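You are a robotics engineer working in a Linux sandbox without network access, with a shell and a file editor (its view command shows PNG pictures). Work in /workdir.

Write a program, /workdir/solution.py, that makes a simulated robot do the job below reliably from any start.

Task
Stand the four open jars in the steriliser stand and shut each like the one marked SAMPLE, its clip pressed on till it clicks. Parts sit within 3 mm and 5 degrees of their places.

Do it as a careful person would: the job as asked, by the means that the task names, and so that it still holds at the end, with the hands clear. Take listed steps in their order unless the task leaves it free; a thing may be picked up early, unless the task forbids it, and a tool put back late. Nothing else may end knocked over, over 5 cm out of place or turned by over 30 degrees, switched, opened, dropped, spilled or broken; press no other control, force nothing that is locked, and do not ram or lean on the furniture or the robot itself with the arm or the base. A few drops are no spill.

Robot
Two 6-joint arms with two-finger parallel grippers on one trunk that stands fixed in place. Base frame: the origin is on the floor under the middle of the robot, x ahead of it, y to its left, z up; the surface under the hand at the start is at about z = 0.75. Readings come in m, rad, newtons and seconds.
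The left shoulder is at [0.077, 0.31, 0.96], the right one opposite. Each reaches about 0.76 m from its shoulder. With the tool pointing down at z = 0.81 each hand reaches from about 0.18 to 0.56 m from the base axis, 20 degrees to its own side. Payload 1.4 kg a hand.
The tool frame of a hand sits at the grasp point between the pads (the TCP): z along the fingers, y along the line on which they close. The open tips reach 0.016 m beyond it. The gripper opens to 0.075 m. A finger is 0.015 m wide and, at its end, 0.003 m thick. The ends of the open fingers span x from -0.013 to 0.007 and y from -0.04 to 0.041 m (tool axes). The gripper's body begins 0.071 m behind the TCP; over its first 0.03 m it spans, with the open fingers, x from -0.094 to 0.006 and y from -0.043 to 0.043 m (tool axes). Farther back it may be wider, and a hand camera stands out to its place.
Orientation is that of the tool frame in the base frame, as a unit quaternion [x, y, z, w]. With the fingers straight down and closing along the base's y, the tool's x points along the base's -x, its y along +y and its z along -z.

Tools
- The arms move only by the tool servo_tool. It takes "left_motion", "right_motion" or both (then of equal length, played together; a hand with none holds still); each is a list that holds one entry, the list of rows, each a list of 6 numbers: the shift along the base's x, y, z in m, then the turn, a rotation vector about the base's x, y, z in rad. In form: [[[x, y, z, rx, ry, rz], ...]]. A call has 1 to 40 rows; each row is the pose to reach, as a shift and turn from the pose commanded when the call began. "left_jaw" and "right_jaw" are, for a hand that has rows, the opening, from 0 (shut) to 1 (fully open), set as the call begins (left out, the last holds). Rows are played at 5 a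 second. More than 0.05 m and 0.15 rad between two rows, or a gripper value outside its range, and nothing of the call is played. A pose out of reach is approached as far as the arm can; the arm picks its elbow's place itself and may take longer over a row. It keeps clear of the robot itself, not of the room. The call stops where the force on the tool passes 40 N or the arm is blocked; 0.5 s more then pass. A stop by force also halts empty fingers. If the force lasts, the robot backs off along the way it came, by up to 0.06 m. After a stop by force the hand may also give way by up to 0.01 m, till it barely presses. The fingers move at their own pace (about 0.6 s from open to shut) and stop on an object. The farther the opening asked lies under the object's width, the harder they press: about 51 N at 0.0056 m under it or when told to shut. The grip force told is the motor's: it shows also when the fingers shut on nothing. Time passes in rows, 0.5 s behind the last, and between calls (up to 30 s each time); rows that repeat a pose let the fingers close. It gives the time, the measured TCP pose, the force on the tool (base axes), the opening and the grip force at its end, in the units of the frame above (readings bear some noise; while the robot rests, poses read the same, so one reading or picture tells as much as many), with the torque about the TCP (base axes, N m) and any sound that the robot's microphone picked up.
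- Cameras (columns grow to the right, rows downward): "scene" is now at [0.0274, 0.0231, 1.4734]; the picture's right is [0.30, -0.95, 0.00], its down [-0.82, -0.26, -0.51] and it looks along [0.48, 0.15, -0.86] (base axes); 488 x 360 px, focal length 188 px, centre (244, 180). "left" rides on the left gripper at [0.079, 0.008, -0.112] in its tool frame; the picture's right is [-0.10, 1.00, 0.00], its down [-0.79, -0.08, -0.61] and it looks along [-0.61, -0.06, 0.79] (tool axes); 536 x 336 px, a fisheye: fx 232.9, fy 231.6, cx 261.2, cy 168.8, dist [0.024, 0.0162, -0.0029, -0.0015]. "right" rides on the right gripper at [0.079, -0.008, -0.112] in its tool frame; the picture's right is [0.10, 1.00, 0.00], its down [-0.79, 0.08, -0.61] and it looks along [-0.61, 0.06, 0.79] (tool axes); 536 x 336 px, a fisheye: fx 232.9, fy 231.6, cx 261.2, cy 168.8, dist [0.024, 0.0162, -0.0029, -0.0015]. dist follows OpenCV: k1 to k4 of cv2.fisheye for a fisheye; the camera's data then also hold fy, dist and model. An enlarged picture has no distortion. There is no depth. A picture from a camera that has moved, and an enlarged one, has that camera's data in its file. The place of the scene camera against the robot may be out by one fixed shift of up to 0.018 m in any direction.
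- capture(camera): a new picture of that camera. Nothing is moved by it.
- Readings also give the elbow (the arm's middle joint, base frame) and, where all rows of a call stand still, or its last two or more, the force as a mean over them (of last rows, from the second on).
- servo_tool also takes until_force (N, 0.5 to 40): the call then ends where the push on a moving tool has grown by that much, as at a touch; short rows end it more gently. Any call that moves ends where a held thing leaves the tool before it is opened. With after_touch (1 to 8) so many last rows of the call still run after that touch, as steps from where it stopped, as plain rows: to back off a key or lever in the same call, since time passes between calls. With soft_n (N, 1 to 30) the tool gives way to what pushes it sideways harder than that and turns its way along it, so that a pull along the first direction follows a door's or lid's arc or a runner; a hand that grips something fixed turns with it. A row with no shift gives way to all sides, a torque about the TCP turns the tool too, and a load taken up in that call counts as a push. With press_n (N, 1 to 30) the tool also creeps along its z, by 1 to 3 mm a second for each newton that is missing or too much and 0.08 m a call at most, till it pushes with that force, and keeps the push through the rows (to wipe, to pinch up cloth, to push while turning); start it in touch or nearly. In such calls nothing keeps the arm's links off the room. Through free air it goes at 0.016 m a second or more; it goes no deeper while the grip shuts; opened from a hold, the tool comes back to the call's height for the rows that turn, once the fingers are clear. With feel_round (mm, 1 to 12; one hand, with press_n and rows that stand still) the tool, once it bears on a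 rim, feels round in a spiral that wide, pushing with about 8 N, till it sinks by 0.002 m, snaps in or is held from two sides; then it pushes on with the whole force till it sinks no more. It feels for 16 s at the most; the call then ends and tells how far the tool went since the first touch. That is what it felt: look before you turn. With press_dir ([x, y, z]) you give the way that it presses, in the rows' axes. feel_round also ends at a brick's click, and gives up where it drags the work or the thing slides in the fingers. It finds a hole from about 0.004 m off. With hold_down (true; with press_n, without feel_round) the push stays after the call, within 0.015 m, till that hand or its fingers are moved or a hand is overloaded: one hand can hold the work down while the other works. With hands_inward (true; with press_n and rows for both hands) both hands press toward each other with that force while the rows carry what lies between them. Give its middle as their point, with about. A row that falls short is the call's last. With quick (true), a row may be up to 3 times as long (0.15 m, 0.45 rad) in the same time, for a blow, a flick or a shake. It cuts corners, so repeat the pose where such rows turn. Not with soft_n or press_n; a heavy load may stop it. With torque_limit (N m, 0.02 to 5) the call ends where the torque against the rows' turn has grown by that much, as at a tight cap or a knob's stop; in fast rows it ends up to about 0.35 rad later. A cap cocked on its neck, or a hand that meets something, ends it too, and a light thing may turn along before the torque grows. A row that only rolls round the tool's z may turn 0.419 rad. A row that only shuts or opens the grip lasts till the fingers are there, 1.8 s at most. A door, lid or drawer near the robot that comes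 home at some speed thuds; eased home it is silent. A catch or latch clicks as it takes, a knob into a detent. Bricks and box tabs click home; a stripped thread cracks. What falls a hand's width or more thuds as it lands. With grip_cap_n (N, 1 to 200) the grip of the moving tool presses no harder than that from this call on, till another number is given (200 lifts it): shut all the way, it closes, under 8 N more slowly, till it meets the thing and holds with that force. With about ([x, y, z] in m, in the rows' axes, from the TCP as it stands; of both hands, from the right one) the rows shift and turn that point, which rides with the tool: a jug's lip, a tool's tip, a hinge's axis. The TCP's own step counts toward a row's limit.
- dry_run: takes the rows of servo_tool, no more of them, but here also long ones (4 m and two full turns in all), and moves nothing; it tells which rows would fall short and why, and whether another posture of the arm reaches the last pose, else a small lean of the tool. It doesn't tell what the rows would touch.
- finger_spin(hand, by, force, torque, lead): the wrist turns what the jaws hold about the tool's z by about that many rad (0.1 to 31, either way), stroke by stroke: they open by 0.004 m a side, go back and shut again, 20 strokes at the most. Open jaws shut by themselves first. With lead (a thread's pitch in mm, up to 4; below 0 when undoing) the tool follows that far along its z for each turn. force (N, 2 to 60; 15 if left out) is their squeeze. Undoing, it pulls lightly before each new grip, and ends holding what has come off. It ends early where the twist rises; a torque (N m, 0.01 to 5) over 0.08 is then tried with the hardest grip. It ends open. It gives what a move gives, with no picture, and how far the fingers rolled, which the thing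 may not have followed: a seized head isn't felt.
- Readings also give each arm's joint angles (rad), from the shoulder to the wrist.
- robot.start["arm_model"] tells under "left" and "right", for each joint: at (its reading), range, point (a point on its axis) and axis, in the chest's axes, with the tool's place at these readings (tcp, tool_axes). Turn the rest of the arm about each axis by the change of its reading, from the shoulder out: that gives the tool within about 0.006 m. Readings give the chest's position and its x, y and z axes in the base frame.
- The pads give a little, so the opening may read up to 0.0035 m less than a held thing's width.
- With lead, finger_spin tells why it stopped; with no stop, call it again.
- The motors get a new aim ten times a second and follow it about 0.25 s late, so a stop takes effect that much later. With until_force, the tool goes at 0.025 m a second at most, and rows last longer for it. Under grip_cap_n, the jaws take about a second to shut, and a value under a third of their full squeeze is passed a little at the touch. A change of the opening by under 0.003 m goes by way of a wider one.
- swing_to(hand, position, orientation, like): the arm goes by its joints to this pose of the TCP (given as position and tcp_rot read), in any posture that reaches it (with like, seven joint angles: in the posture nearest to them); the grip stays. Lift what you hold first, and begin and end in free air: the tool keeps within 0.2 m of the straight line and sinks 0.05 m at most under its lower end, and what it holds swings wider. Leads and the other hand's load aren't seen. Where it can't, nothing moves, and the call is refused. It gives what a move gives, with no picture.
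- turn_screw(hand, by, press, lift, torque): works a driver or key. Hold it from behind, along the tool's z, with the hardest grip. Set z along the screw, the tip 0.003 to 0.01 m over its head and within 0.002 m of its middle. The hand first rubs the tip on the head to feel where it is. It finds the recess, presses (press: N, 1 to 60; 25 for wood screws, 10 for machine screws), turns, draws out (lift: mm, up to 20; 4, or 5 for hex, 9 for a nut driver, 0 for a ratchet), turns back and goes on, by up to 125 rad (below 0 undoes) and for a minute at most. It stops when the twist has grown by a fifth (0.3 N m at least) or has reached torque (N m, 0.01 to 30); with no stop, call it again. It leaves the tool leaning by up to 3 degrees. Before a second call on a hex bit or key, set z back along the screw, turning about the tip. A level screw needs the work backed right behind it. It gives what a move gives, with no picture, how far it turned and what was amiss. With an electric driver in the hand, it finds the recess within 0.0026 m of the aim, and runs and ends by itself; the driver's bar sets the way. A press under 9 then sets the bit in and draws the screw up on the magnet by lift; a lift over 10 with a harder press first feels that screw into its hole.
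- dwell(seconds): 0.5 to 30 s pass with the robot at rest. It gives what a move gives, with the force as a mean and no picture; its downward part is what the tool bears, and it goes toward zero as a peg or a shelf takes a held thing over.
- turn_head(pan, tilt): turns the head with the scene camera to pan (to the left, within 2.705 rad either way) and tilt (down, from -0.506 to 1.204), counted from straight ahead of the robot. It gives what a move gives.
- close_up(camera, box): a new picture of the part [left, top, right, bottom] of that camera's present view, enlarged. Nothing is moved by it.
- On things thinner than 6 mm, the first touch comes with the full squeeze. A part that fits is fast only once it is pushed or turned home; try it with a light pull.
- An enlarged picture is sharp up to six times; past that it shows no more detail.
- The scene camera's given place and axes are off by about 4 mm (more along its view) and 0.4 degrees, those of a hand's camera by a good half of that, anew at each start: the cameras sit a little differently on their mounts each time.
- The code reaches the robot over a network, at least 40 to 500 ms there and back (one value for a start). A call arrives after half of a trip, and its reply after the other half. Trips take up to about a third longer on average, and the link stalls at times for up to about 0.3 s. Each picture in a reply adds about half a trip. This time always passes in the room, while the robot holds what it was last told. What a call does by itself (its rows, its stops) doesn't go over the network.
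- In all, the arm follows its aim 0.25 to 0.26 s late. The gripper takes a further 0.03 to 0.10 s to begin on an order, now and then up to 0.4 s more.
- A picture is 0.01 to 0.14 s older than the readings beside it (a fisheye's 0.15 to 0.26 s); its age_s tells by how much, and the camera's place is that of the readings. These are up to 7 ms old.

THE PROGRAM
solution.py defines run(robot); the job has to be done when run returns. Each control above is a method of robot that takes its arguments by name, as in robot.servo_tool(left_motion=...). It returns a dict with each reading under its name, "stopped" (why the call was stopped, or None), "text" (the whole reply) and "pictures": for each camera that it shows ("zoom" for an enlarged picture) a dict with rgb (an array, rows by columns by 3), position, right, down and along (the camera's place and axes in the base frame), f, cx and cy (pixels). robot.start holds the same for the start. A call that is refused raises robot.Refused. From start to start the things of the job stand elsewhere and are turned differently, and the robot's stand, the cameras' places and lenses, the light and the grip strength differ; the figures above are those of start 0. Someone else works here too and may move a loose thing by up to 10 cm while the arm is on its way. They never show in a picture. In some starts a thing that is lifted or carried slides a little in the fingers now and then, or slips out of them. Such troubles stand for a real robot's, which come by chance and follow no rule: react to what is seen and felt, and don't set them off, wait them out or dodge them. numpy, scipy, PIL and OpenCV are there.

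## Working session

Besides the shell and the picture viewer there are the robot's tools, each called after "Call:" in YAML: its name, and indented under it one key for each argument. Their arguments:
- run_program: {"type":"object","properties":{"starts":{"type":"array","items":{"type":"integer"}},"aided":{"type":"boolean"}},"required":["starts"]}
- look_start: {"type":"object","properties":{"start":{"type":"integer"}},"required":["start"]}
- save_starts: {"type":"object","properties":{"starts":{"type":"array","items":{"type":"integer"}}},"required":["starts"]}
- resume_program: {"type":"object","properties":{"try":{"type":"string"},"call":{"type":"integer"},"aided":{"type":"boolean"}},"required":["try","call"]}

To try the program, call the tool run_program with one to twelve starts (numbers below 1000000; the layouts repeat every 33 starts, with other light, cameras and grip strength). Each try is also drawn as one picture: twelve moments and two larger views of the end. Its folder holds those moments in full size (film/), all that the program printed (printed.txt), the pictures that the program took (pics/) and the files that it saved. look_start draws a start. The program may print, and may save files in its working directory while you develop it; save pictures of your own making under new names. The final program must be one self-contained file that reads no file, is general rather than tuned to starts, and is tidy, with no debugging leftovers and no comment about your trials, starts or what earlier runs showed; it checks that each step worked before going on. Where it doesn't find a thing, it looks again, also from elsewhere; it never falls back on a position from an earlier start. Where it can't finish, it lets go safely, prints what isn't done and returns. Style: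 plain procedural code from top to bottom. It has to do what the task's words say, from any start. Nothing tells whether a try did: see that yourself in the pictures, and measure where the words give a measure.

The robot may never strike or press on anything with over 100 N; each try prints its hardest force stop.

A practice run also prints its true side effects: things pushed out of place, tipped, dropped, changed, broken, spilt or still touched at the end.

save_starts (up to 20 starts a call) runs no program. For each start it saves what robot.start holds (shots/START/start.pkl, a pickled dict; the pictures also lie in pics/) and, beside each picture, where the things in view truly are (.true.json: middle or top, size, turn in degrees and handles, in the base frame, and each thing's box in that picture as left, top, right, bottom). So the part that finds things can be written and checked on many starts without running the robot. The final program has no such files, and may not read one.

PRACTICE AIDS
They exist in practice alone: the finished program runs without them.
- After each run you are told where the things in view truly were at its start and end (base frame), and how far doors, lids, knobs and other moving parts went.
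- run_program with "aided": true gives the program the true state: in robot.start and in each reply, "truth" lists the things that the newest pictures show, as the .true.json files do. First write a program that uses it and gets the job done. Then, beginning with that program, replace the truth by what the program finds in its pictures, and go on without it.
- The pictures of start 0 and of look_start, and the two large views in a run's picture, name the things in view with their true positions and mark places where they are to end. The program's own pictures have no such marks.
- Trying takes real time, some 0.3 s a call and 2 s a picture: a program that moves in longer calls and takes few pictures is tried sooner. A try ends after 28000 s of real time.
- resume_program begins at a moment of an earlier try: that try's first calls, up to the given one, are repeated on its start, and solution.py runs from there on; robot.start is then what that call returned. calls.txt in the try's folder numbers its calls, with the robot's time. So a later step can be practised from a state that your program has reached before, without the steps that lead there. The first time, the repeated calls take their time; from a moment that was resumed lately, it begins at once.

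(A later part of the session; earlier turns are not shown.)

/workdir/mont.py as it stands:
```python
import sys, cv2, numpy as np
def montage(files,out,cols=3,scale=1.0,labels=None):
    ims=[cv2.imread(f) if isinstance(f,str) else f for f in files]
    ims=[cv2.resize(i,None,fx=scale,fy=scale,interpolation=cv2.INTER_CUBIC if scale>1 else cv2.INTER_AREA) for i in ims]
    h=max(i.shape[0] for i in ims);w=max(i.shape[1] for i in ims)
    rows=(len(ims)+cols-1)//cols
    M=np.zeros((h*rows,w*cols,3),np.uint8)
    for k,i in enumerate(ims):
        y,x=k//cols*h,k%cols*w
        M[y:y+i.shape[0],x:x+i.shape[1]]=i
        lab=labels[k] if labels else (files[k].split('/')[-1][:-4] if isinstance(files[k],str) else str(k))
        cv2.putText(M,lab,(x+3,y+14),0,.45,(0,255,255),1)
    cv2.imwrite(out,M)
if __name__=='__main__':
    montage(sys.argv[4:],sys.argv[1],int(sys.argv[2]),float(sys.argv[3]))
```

View /workdir/pics/m.png

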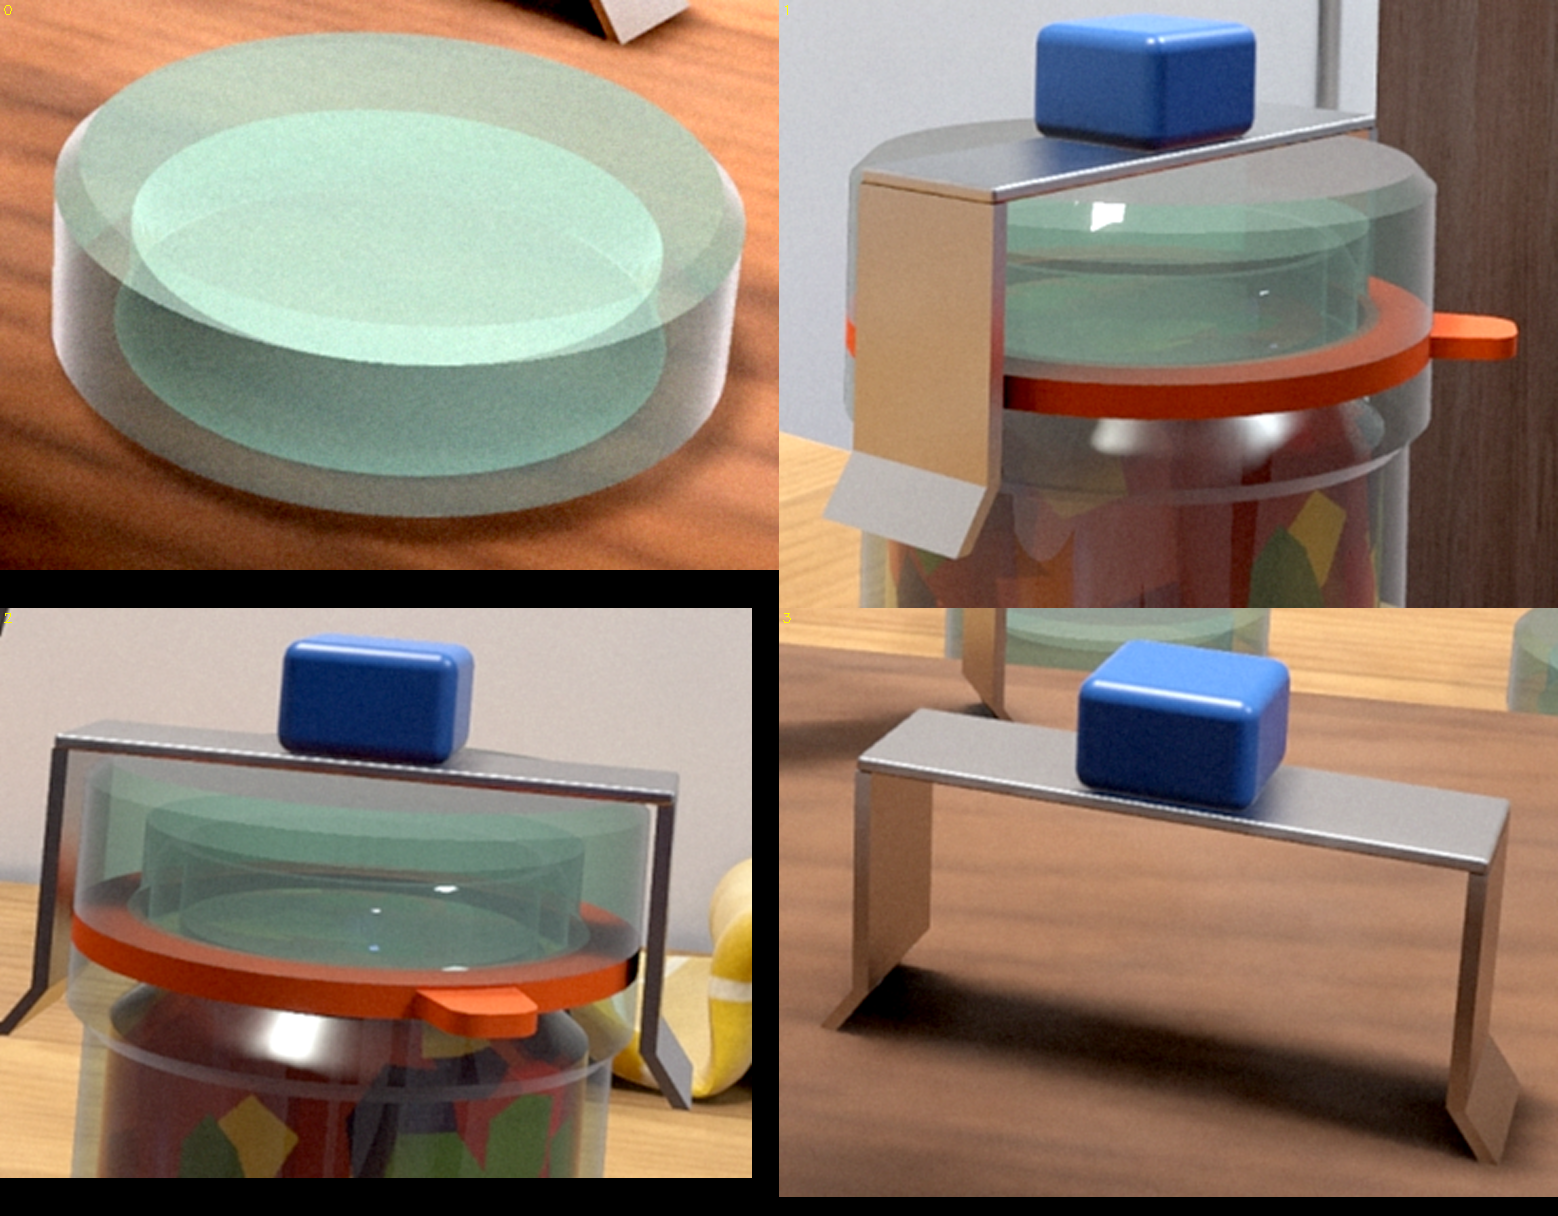

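```bash
cd /workdir && ls && wc -l src/*.py && cat build.sh dev.py && cat src/10_geometry.py src/20_arm.py
```

```text
build.sh
dev.py
exp
k0.py
lst.py
mont.py
ortho.py
ov.py
pics
plan.py
runs
shots
solution.py
src
start0
t1.py
t10.py
t11.py
t12.py
t13.py
t14.py
t15.py
t16.py
t17.py
t18.py
t2.py
t2b.py
t3.py
t4.py
t4b.py
t5.py
t6.py
   60 src/10_geometry.py
  174 src/20_arm.py
   55 src/30_camera.py
  153 src/40_shapes.py
   72 src/50_space.py
  125 src/60_calibration.py
   21 src/65_survey.py
  660 total
#!/bin/bash
# ./build.sh [extra parts]: solution.py = src/* + extras
cd /workdir; cat src/*.py "$@" > solution.py
"""development helpers (not part of the solution)"""
import os
os.environ['OMP_NUM_THREADS']='1';os.environ['OPENBLAS_NUM_THREADS']='1'
import glob,pickle,time,json,sys
for _f in sorted(glob.glob('/workdir/src/[0-8]*.py')): exec(compile(open(_f).read(),_f,'exec'))
from mont import montage
np.set_printoptions(precision=4,suppress=True,linewidth=170)
cv2.setNumThreads(1)
def draw(camera,items,scale=1,cover=None):
    im=cv2.resize(camera['rgb'][...,::-1],None,fx=scale,fy=scale,interpolation=cv2.INTER_CUBIC).copy()
    cov=np.zeros(camera['rgb'].shape[:2],bool) if cover is None else cover
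    for shape,pose,col in items:
        if isinstance(shape,str): shape=SHAPES[shape]
        _,px,n,w=visible_edges(camera,shape,pose,cov)
        for u in px: cv2.circle(im,tuple(int(v) for v in (u*scale-.5)*8),7,col,-1,cv2.LINE_AA,3)
    return im
def pics(x):
    if isinstance(x,dict):
        if 'rgb' in x: return [x]
        return sum([pics(v) for v in x.values()],[])
    if isinstance(x,(list,tuple)): return sum([pics(v) for v in x],[])
    return []
"""Stand four jars in the steriliser stand and shut each with a ring, a lid and a clip.

The scene camera finds the parts. Each arm is calibrated on the stand's grid of holes.
The hand cameras measure every part before it is gripped, in the fingers, and once it is put down.
Poses are 4 x 4 matrices in the base frame; lengths are in metres and angles in radians.
"""
import cv2
import numpy as np
from scipy.optimize import least_squares
from scipy.spatial import cKDTree
from scipy.spatial.transform import Rotation

# ---------------------------------------------------------------- poses

DOWN = np.diag([-1.0, 1.0, -1.0, 1.0])


def shift(x=0.0, y=0.0, z=0.0):
    pose = np.eye(4)
    pose[:3, 3] = x, y, z
    return pose


def turn(axis, angle):
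    i, j = {"x": (1, 2), "y": (2, 0), "z": (0, 1)}[axis]
    pose = np.eye(4)
    pose[i, i] = pose[j, j] = np.cos(angle)
    pose[j, i], pose[i, j] = np.sin(angle), -np.sin(angle)
    return pose


def as_pose(steps):
    """The poses of 6-vectors that hold a shift and a rotation vector."""
    steps = np.array(steps, float)
    poses = np.tile(np.eye(4), steps.shape[:-1] + (1, 1))
    poses[..., :3, :3] = Rotation.from_rotvec(steps[..., 3:]).as_matrix()
    poses[..., :3, 3] = steps[..., :3]
    return poses


def step_between(start, end):
    """The shift and rotation vector, in base axes, that lead from one pose to another."""
    rotation = Rotation.from_matrix(end[:3, :3] @ start[:3, :3].T)
    return np.r_[end[:3, 3] - start[:3, 3], rotation.as_rotvec()]


def moved(poses, points):
    """Points given in the frame of each pose, in the outer frame."""
    return np.asarray(points) @ np.swapaxes(poses[..., :3, :3], -1, -2) + poses[..., None, :3, 3]


def upright(pose):
    """The pose turned about its origin by the least angle that makes its z point up."""
    axis = np.cross(pose[:3, 2], [0, 0, 1])
    angle = np.arccos(np.clip(pose[2, 2], -1, 1))
    result = as_pose(np.r_[pose[:3, 3], axis * angle / (np.linalg.norm(axis) + 1e-12)])
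    result[:3, :3] = result[:3, :3] @ pose[:3, :3]
    return result


# ---------------------------------------------------------------- arms

UPPER_ARM, FOREARM, ELBOW_OFFSET, WRIST_LINK = 0.264, 0.245, 0.06, 0.074
WRIST_TO_TCP = shift(0.044, 0, 0.1663)
JOINT_LOW = np.array([-2.5, -1.5, 0.42, -1.53, -1.5, -2.03])
JOINT_HIGH = np.array([2.5, 2.0, 3.03, 1.53, 1.5, 2.03])
FULL_OPENING = 0.075
# Every joint ends a move turning the same way, so that its friction lag and backlash stay the same.
SENSE = np.array([1, 1, 1, -1, -1, 1])
RUN_UP = np.array([0.012, 0.02, 0.02, 0.025, 0.02, 0.02])
FRICTION_BAND = np.array([0.018, 0.062, 0.042, 0.05, 0.042, 0.036])
STIFFNESS = np.array([35.0, 55.0, 45.0, 15.0, 10.0, 10.0])
ELBOW = 2
POSE_WEIGHTS = np.array([1, 1, 1, 0.05, 0.05, 0.03]) * 1000


def new_arm(name, start):
    side = 1 if name == "left" else -1
    arm = {"name": name, "side": side, "base": np.array([0.06, 0.3 * side, 0.96]),
           "origin": np.zeros(3), "offsets": np.zeros(6), "load": 0.0,
           "lag": np.array([0.009, 0.025, 0.014, -0.023, -0.018, 0.014])}
    take_readings(arm, start)
    arm["command"] = arm["joints"].copy()
    arm["mount"] = np.linalg.inv(forward(arm, arm["joints"])) @ camera_of(start["pictures"][name])["pose"]
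    arm["lens"] = start["pictures"][name]
    return arm


def forward(arm, joints):
    """The tool pose as the robot reckons it from azimuth, shoulder, elbow, pitch, roll and spin."""
    azimuth, shoulder, elbow, pitch, roll, spin = joints
    return (shift(*arm["base"]) @ turn("z", azimuth) @ shift(x=0.02)
            @ turn("y", shoulder) @ shift(z=UPPER_ARM)
            @ turn("y", elbow - np.pi / 2) @ shift(FOREARM, 0, ELBOW_OFFSET)
            @ turn("y", pitch - np.pi / 2) @ shift(z=-WRIST_LINK)
            @ turn("x", roll) @ turn("z", spin) @ DOWN @ WRIST_TO_TCP)


def tool_pose(arm, joints=None):
    """Where the tool truly is, by the arm's calibration."""
    joints = arm["joints"] if joints is None else joints
    return shift(*arm["origin"]) @ forward(arm, joints + arm["offsets"])


def joints_for(arm, poses):
    """The inverse of tool_pose for a stack of poses; out of reach, the elbow comes out straight."""
    wrists = poses @ np.linalg.inv(WRIST_TO_TCP) @ DOWN
    x, y, z = (wrists[:, :3, 3] - arm["base"] - arm["origin"]).T
    azimuth = np.arctan2(y, x)
    hands = Rotation.from_euler("z", -azimuth[:, None]) * Rotation.from_matrix(wrists[:, :3, :3])
    tilt, roll, spin = hands.as_euler("YXZ").T
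    out, up = np.hypot(x, y) - 0.02 + WRIST_LINK * np.sin(tilt), z + WRIST_LINK * np.cos(tilt)
    lower = np.hypot(FOREARM, ELBOW_OFFSET)
    bend = np.arccos(np.clip((out**2 + up**2 - UPPER_ARM**2 - lower**2) / (2 * UPPER_ARM * lower), -1, 1))
    shoulder = np.arctan2(out, up) - np.arctan2(lower * np.sin(bend), UPPER_ARM + lower * np.cos(bend))
    elbow = bend + np.arctan2(ELBOW_OFFSET, FOREARM)
    return np.c_[azimuth, shoulder, elbow, tilt - shoulder - elbow + np.pi, roll, spin] - arm["offsets"]


def room_in_joints(joints):
    return np.minimum(joints - JOINT_LOW, JOINT_HIGH - joints).min(axis=-1)


def tool_jacobian(arm, joints):
    pose = forward(arm, joints)
    return np.array([step_between(pose, forward(arm, joints + step)) for step in np.eye(6) * 1e-5]).T / 1e-5


def take_readings(arm, reply):
    """Note the opening and the joints; the finer reading of the TCP refines the rounded angles."""
    name, side = arm["name"], arm["side"]
    angles = np.delete(reply[name + "_joint angles"], 2)
    joints = (angles - [0, 0, 0, 0, np.pi / 2, 0]) * [-side, 1, 1, 1, side, side]
    rest = reply[name + "_position"] - forward(arm, joints)[:3, 3]
    levers = tool_jacobian(arm, joints)[:3]
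    arm["joints"] = joints + levers.T @ np.linalg.solve(levers @ levers.T + 0.005 * np.eye(3), rest)
    arm["opening"] = reply[name + "_gripper_width"]


def anchor(robot, arm, joints):
    """Command these joints outright, so that later rows count from a known pose."""
    pose = forward(arm, joints)
    reply = robot.swing_to(hand=arm["name"], position=pose[:3, 3].tolist(),
                           orientation=Rotation.from_matrix(pose[:3, :3]).as_quat().tolist())
    arm["command"] = joints
    take_readings(arm, reply)


def eased(arm, waypoints, softness):
    """Rows of joints through the waypoints. Speed builds up and dies down over so many rows,
    because the soft joints overshoot a sudden stop."""
    waypoints = np.array(waypoints)
    poses = [forward(arm, joints) for joints in waypoints]
    steps = np.array([step_between(*pair) for pair in zip(poses, poses[1:])])
    lengths = np.maximum(np.linalg.norm(steps[:, :3], axis=1) / 0.04, np.linalg.norm(steps[:, 3:], axis=1) / 0.12)
    marks = np.r_[0, np.cumsum(lengths + 1e-6)]
    speeds = np.convolve(np.ones(int(marks[-1]) + 1), np.hanning(softness + 2)[1:-1])
    times = np.cumsum(speeds) / speeds.sum() * marks[-1]
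    return list(np.array([np.interp(times, marks, column) for column in waypoints.T]).T)


def play(robot, arm, rows, opening=None, **options):
    """Command these rows of joints, and the opening if one is given; gives the reply."""
    if opening is not None:
        options[arm["name"] + "_jaw"] = float(np.clip(opening / FULL_OPENING, 0, 1))
    for part in np.array_split(np.array(rows), (len(rows) + 39) // 40):
        start = forward(arm, arm["command"])
        options[arm["name"] + "_motion"] = [[step_between(start, forward(arm, row)).tolist() for row in part]]
        reply = robot.servo_tool(**options)
        arm["command"] = part[-1]
        take_readings(arm, reply)
        if reply["stopped"]:
            anchor(robot, arm, np.clip(arm["joints"], JOINT_LOW, JOINT_HIGH))
            break
    return reply


def one_way_step(arm, joints, target, sense, least):
    """The joint step nearest to the target in which each joint turns in its sense by at least so much.
    The elbow, which moves in jerks, is left out."""
    def step_of(sizes):
        return np.insert(sizes, ELBOW, 0) * sense

    def error(sizes):
        return np.r_[step_between(tool_pose(arm, joints + step_of(sizes)), target) * POSE_WEIGHTS, sizes]

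    least = np.delete(least, ELBOW)
    return step_of(least_squares(error, least + 0.005, bounds=(least, np.inf), x_scale=0.01, ftol=1e-4).x)


def hover_joints(arm, pose, height):
    """Joints about this high over a pose, from which all joints reach the pose in their sense."""
    joints = joints_for(arm, pose[None])[0]
    hover = shift(z=height) @ pose
    return joints + one_way_step(arm, joints, hover, -SENSE, RUN_UP)


def command_for(arm, joints):
    """The command that leaves the joints here when they come in their sense, with the load in hand."""
    return joints + arm["lag"] + tool_jacobian(arm, joints)[2] * arm["load"] / STIFFNESS


def arrive(robot, arm, joints, rows=(), **options):
    """Go, after the given rows, to these joints with a short run-up, and learn how far they lag."""
    aim = command_for(arm, joints)
    behind, taut, aim = np.clip([aim - SENSE * (RUN_UP + FRICTION_BAND * share) for share in (1, 0.3)] + [aim],
                                JOINT_LOW - [0, 0, 0.1, 0, 0, 0], JOINT_HIGH)
    rows = [arm["command"], *rows]
    rows += eased(arm, [rows[-1], behind], 6) + [taut] + eased(arm, [taut, aim], 4) + [aim]
    stopped = play(robot, arm, rows[1:], **options)["stopped"]
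    if not stopped:
        arm["lag"] = arm["lag"] + np.clip(aim - command_for(arm, arm["joints"]), -0.02, 0.02) * 0.4
    return not stopped


def creep(robot, arm, target, tolerance, tries=6):
    """Come down on the target from a hover and nudge the tool till it is there; gives what is left."""
    extra = np.zeros(6)
    for _ in range(tries):
        miss = step_between(tool_pose(arm), target)[:3]
        if np.linalg.norm(miss[:2]) < tolerance and miss[2] > -0.0012:
            break
        far = miss[2] < -0.015
        aim = shift(z=0.006 if far else max(0.0004, -miss[2] * 0.1) if miss[2] < 0 else -miss[2]) @ target
        step = one_way_step(arm, arm["joints"], aim, SENSE, np.zeros(6))
        driven = np.abs(step) > 0.001
        easing = np.where(driven, 0, np.insert(np.full(5, 0.25), ELBOW, 0.5)) * SENSE * FRICTION_BAND
        command = command_for(arm, arm["joints"] + step) + extra - easing
        if play(robot, arm, eased(arm, [arm["command"], command], 9 if far else 5))["stopped"]:
            break
        extra[driven] = np.clip(command - command_for(arm, arm["joints"]), -0.02, 0.02)[driven]
    return step_between(tool_pose(arm), target)[:3]
```

```bash
cd /workdir && cat src/30_camera.py src/40_shapes.py src/50_space.py
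```

```text
# ---------------------------------------------------------------- pictures

def camera_of(picture, pose=None):
    """A picture as a pinhole camera, at the given pose or else at the one that came with it."""
    if pose is None:
        pose = shift(*picture["position"])
        axes = np.array([picture["right"], picture["down"], picture["along"]]).T
        pose[:3, :3] = Rotation.from_matrix(axes).as_matrix()
    return {"pose": pose, "f": picture["f"], "centre": np.array([picture["cx"], picture["cy"]]),
            "rgb": picture["rgb"]}


def project(camera, points):
    local = (points - camera["pose"][:3, 3]) @ camera["pose"][:3, :3]
    return local[..., :2] / np.maximum(local[..., 2:], 1e-3) * camera["f"] + camera["centre"]


def on_level(camera, pixels, height):
    """The points at this height that the pixels show."""
    rays = np.c_[(pixels - camera["centre"]) / camera["f"], np.ones(len(pixels))] @ camera["pose"][:3, :3].T
    return camera["pose"][:3, 3] + rays * (height - camera["pose"][2, 3]) / rays[:, 2:]


def sample(image, pixels):
    pixels = (pixels - 0.5).astype(np.float32)
    return cv2.remap(image, pixels[..., 0], pixels[..., 1], cv2.INTER_LINEAR, borderMode=cv2.BORDER_REPLICATE)


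def level_grid(xs, ys, height):
    return np.stack(np.broadcast_arrays(xs[:, None], ys[None, :], height), axis=-1)


def close_up(robot, name, lens, pose, middle, half):
    size = np.array(lens["rgb"].shape[1::-1])
    middle = np.clip(middle, half, size - half)
    box = np.r_[middle - half, middle + half].tolist()
    return camera_of(robot.close_up(camera=name, box=box)["pictures"]["zoom"], pose)


def scene_view(robot, scene, point, focal):
    """An enlarged scene picture round a point, with this focal length."""
    half = np.array(scene["rgb"].shape[1::-1]) / 2 * scene["f"] / focal
    return close_up(robot, "scene", scene, scene["pose"], project(scene, np.asarray(point)), half)


def hand_view(robot, arm, point, radius):
    """An enlarged hand picture that shows this much round a point."""
    pose, lens = tool_pose(arm) @ arm["mount"], arm["lens"]
    local = (point - pose[:3, 3]) @ pose[:3, :3]
    aside = np.linalg.norm(local[:2]) + 1e-9
    middle = local[:2] / aside * np.arctan2(aside, local[2]) * lens["f"] + [lens["cx"], lens["cy"]]
    half = np.clip(np.arctan2(radius, np.linalg.norm(local)) * lens["f"], 45, 120)
    return close_up(robot, arm["name"], lens, pose, middle, np.array([half, half]))


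# ---------------------------------------------------------------- shapes and their edges

def unit(vectors):
    return vectors / np.maximum(np.linalg.norm(vectors, axis=-1, keepdims=True), 1e-12)


def edge(start, end, normals, seen, hidden):
    """Points along an edge, each with its direction, the normals of the two faces that meet there,
    and its weight when neither, one or both of these faces are turned to the camera."""
    count = max(1, round(np.linalg.norm(end - start) / 0.003))
    return [np.r_[start + (end - start) * (k + 0.5) / count, unit(end - start), *normals, hidden, 1, seen]
            for k in range(count)]


def turned_shape(profile, hidden=0.0, at=(0, 0), facets=48):
    """The edges of a solid of revolution; its profile runs anticlockwise in (radius, height), in mm."""
    profile = np.array(profile) / 1000
    normals = unit(np.roll(profile, -1, axis=0) - profile)[:, ::-1] * [1, -1]
    step, rows = 2 * np.pi / facets, []

    def around(vector, angle):
        return np.array([vector[0] * np.cos(angle), vector[0] * np.sin(angle), vector[1]])

    for k, corner in enumerate(profile):
        following = profile[(k + 1) % len(profile)]
        for angle in np.arange(facets) * step:
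            if corner[0] > 0:
                rows.append(np.r_[around(corner, angle), around((1, 0), angle + np.pi / 2),
                                  around(normals[k - 1], angle), around(normals[k], angle), hidden, 1, 1])
            if corner[0] > 0 and abs(normals[k][0]) > 0.5:
                rows += edge(around(corner, angle), around(following, angle),
                             [around(normals[k], angle + way * step / 2) for way in (-1, 1)], 0, 0)
    return np.array(rows) + np.r_[at, np.zeros(13)]


def bar_shape(profile, width):
    """The edges of a bar along x; its profile runs anticlockwise in (y, z), in mm."""
    profile = np.c_[np.zeros(len(profile)), profile] / 1000
    normals = np.cross(unit(np.roll(profile, -1, axis=0) - profile), [1, 0, 0])
    half, rows = np.array([width / 2000, 0, 0]), []
    for k, corner in enumerate(profile):
        rows += edge(corner - half, corner + half, [normals[k - 1], normals[k]], 1, 0)
        for end in (half, -half):
            rows += edge(corner + end, profile[(k + 1) % len(profile)] + end, [normals[k], unit(end)], 1, 0)
    return np.array(rows)


def raised(shape, height):
    return shape + np.r_[0, 0, height, np.zeros(12)]


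def mirrored(half):
    return half + [(-y, z) for y, z in half[::-1]]


SHAPES = {
    "jar": np.r_[turned_shape([(0, 4), (24.5, 4), (24.5, 56), (18.3, 62), (18.3, 66.5), (0, 66.5)]),
                 turned_shape([(0, 0), (25, 0), (27, 2), (27, 58.5), (29, 58.5), (29, 64.5), (21.5, 64.5),
                               (21.5, 72.5), (20, 74), (18.5, 74), (0, 66)])],
    "ring": turned_shape([(22.5, 0), (29, 0), (29, 3), (22.5, 3)]),
    "lid": turned_shape([(0, 11), (22.7, 11), (22.7, 0), (29, 0), (29, 15), (0, 15)], hidden=0.6),
    "clip": np.r_[bar_shape(mirrored([(30, 28.5), (30, 5), (34, 0), (35, 1), (31.7, 5.5), (31.7, 30)]), 16),
                  bar_shape(mirrored([(8, 30), (8, 42)]), 15)],
    "cup": turned_shape([(31, 0), (33.5, 0), (33.5, 22), (31, 22)]),
}


def visible_edges(camera, shape, pose, cover):
    """The edge points of a shape that the picture should show: places, pixels, normals and weights."""
    sight = moved(np.linalg.inv(pose), [camera["pose"][:3, 3]]) - shape[:, :3]
    facing = ((shape[:, 6:9] * sight).sum(1) > 0).astype(int) + ((shape[:, 9:12] * sight).sum(1) > 0)
    weights = shape[np.arange(len(shape)), 12 + facing]
    points = moved(pose, shape[:, :3])
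    pixels = project(camera, points)
    along = project(camera, moved(pose, shape[:, :3] + shape[:, 3:6] * 1e-4)) - pixels
    shown = (weights > 0) & (pixels > 2).all(1) & (pixels < np.array(cover.shape[::-1]) - 2).all(1)
    shown[shown] = ~cover[tuple(pixels[shown, ::-1].astype(int).T)]
    return points[shown], pixels[shown], unit(along[shown, ::-1] * [1, -1]), weights[shown]


def edges_across(camera, pixels, normals, reach):
    """The strength and exact offset of the picture's edges on a line across each edge point."""
    if "log" not in camera:
        camera["log"] = cv2.GaussianBlur(np.log(camera["rgb"].astype(np.float32) + 25), (0, 0), 0.7)
    offsets = np.arange(-reach - 2, reach + 3)
    lines = pixels[:, None] + normals[:, None] * offsets[:, None]
    aside = normals[:, None, ::-1] * [1, -1]
    colours = np.mean([sample(camera["log"], lines + aside * k) for k in (-2.4, -1.2, 0, 1.2, 2.4)], axis=0)
    slope = np.linalg.norm(colours[:, 2:] - colours[:, :-2], axis=-1)
    before, here, after = slope[:, :-2], slope[:, 1:-1], slope[:, 2:]
    peak = (here > before) & (here >= after)
    exact = offsets[2:-2] + peak * 0.5 * (after - before) / np.maximum(2 * here - before - after, 1e-6)
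    return peak * here**2 / (here**2 + 0.08**2), exact


def edge_support(camera, shape, pose, cover, slack=1.2):
    """The share of a shape's edges that the picture confirms at this pose."""
    _, pixels, normals, weights = visible_edges(camera, shape, pose, cover)
    if len(pixels) < 12:
        return 0.0
    strength, exact = edges_across(camera, pixels, normals, int(3 * slack))
    return np.average((strength * np.exp(-0.5 * (exact / slack)**2)).max(1), weights=weights)


def align(camera, shape, guess, frame, spread, cover, centre, scatter, count):
    """Pull the edges of a shape onto those of the picture from many starting points round a centre.
    Poses count in units of the spread, from the guess, in the frame's axes. Gives the best few."""
    def pose_at(values):
        return frame @ as_pose(values * spread) @ np.linalg.inv(frame) @ guess

    points, pixels, normals, weights = visible_edges(camera, shape, pose_at(centre), cover)
    if len(pixels) < 12:
        return []
    nudges = pose_at(centre + np.eye(6) * 1e-3) @ np.linalg.inv(pose_at(centre))
    slopes = ((project(camera, moved(nudges, points)) - pixels) * normals).sum(-1).T * 1e3
    reach = int(np.clip(2.5 * scatter * np.linalg.norm(slopes, axis=1).max(), 6, 60))
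    strength, exact = edges_across(camera, pixels, normals, reach)
    strongest = np.argsort(-strength, axis=1)[:, :max(4, reach // 2)]
    strength, exact = (np.take_along_axis(table, strongest, 1) for table in (strength, exact))
    gaps = exact[:, None, :] - np.arange(-reach, reach + 1)[:, None]
    squares = (slopes[:, :, None] * slopes[:, None, :]).reshape(-1, 36)
    steps = np.random.default_rng(0).normal(0, scatter, (count, 6))
    steps[0], rows = 0, np.arange(len(pixels))
    for slack in (5, 3, 2, 1.2) if count > 1 else (2, 1.2):
        pull = strength[:, None, :] * np.exp(-0.5 * (gaps / slack)**2)
        match, nearest = pull.max(2), np.take_along_axis(exact, pull.argmax(2), 1)
        for _ in range(4):
            columns = np.clip(np.rint(steps @ slopes.T) + reach, 0, 2 * reach).astype(int)
            trust = match[rows, columns] * weights * 0.15 / slack**2
            steps = np.linalg.solve((trust @ squares).reshape(-1, 6, 6) + np.eye(6),
                                    ((trust * nearest[rows, columns]) @ slopes - centre)[..., None])[..., 0]
    merit = match[rows, columns] @ weights / weights.sum() - 0.005 * ((centre + steps)**2).sum(1)
    best = []
    for step in steps[np.argsort(-merit)]:
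        if len(best) < 4 and all(np.abs(slopes @ (step - other)).mean() > 1.5 for other in best):
            best.append(step)
    return [(centre + step, pose_at(centre + step)) for step in best]


def fit_shape(camera, shape, guess, frame, spread, cover=None):
    """The pose near the guess at which a shape's edges match the picture best, and how well they do.
    The spread tells how far the guess may be off, as a shift and a turn in the frame's axes."""
    cover = np.zeros(camera["rgb"].shape[:2], bool) if cover is None else cover
    problem = (camera, shape, guess, frame, np.array(spread), cover)
    results = [(-1.0, guess, 0.0)]
    for values, pose in align(*problem, np.zeros(6), 1.0, 120):
        for scatter, count in ((0.25, 20), (0.0, 1)):
            values, pose = (align(*problem, values, scatter, count) or [(values, pose)])[0]
        support = edge_support(camera, shape, pose, cover)
        results.append((support - 0.005 * values @ values, pose, support))
    return max(results, key=lambda result: result[0])[1:]


# ---------------------------------------------------------------- free space

TABLE, BOARD, PLATE = 0.75, 0.762, 0.765
CELL = 0.002
MAP_X, MAP_Y = np.arange(0.0, 0.9, CELL), np.arange(-0.7, 0.8, CELL)
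# Sections of a finger in the tool frame: z, x of its back, and its thickness.
FINGER = np.array([(0.015, -0.006, 0.003), (0.0, -0.018, 0.007), (-0.02, -0.037, 0.012),
                   (-0.04, -0.06, 0.022), (-0.056, -0.096, 0.03)])
FINGER_FRONT = 0.006


def finger_points(opening, side):
    levels = np.r_[FINGER[0, 0], 0.008, np.arange(0, -0.057, -0.014)]
    backs, thicknesses = (np.interp(-levels, -FINGER[:, 0], FINGER[:, k]) for k in (1, 2))
    return np.array([(x, side * (opening / 2 + y), z) for z, back, thickness in zip(levels, backs, thicknesses)
                     for x in np.linspace(back, FINGER_FRONT, 3) for y in (0, thickness)])


def hand_points(opening):
    """Points on the fingers, the palm, the wrist and the camera, in the tool frame."""
    palm = [(x, y, -0.062) for x in (-0.094, -0.044, 0.006) for y in (-0.045, -0.015, 0.015, 0.045)]
    wrist = [(x, y, z) for x in (-0.075, -0.013) for y in (-0.03, 0.03) for z in (-0.11, -0.16, -0.24)]
    camera = [(x, y, z) for x, z in ((0.068, -0.118), (0.085, -0.1), (0.11, -0.118)) for y in (-0.024, 0, 0.024)]
    return np.r_[finger_points(opening, 1), finger_points(opening, -1), palm, wrist, camera]


def cells_of(points):
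    cells = np.rint((points[..., :2] - [MAP_X[0], MAP_Y[0]]) / CELL).astype(int)
    return np.clip(cells, 0, [len(MAP_X) - 1, len(MAP_Y) - 1])


def height_at(heights, points):
    cells = cells_of(points)
    return heights[cells[..., 0], cells[..., 1]]


def add_block(heights, points):
    """Raise the height map to the top of these points, all over their outline."""
    block = np.zeros_like(heights)
    cv2.fillConvexPoly(block, cv2.convexHull(cells_of(points)[:, ::-1].astype(np.int32)), points[:, 2].max())
    np.maximum(heights, block, out=heights)


def widened(heights, margin):
    size = 2 * round(margin / CELL) + 1
    return cv2.dilate(heights, cv2.getStructuringElement(cv2.MORPH_ELLIPSE, (size, size)))


def travel(robot, arm, goal, heights, load=np.zeros((0, 3)), **options):
    """Rise, cross over everything in the height map and come down at the goal joints."""
    start, end = tool_pose(arm), tool_pose(arm, goal)
    step = step_between(start, end)
    count = int(max(np.linalg.norm(step[:3]) / 0.03, np.abs(goal - arm["joints"]).max() / 0.085,
                    np.linalg.norm(step[3:]) / 0.1)) + 2
    poses = np.array([tool_pose(arm, joints) for joints in np.linspace(arm["joints"], goal, count)])
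    points = moved(poses, np.r_[hand_points(FULL_OPENING), load])
    rise = (height_at(widened(heights, 0.03), points) + 0.025 - points[..., 2]).max(axis=1)
    poses[:, 2, 3] = max(start[2, 3], end[2, 3], (poses[:, 2, 3] + rise).max())
    path = np.clip(joints_for(arm, poses), JOINT_LOW, JOINT_HIGH)
    ways = np.tanh(np.diff(path, axis=0, prepend=[arm["joints"]]) / 0.004)
    path = [command_for(arm, joints) for joints in path] + (ways - SENSE) * FRICTION_BAND / 2
    path = np.clip(path, JOINT_LOW, JOINT_HIGH)
    return arrive(robot, arm, goal, eased(arm, [arm["command"], path[0]], 5) + eased(arm, path, 5), **options)


def park(robot, arm, heights):
    """Take the hand to the side, out of the scene camera's view and the other arm's way."""
    pose = shift(0.18, 0.48 * arm["side"], 1.0) @ turn("z", arm["side"]) @ DOWN
    if np.linalg.norm(step_between(tool_pose(arm), pose)[:3]) > 0.05:
        travel(robot, arm, joints_for(arm, pose[None])[0], heights)
```

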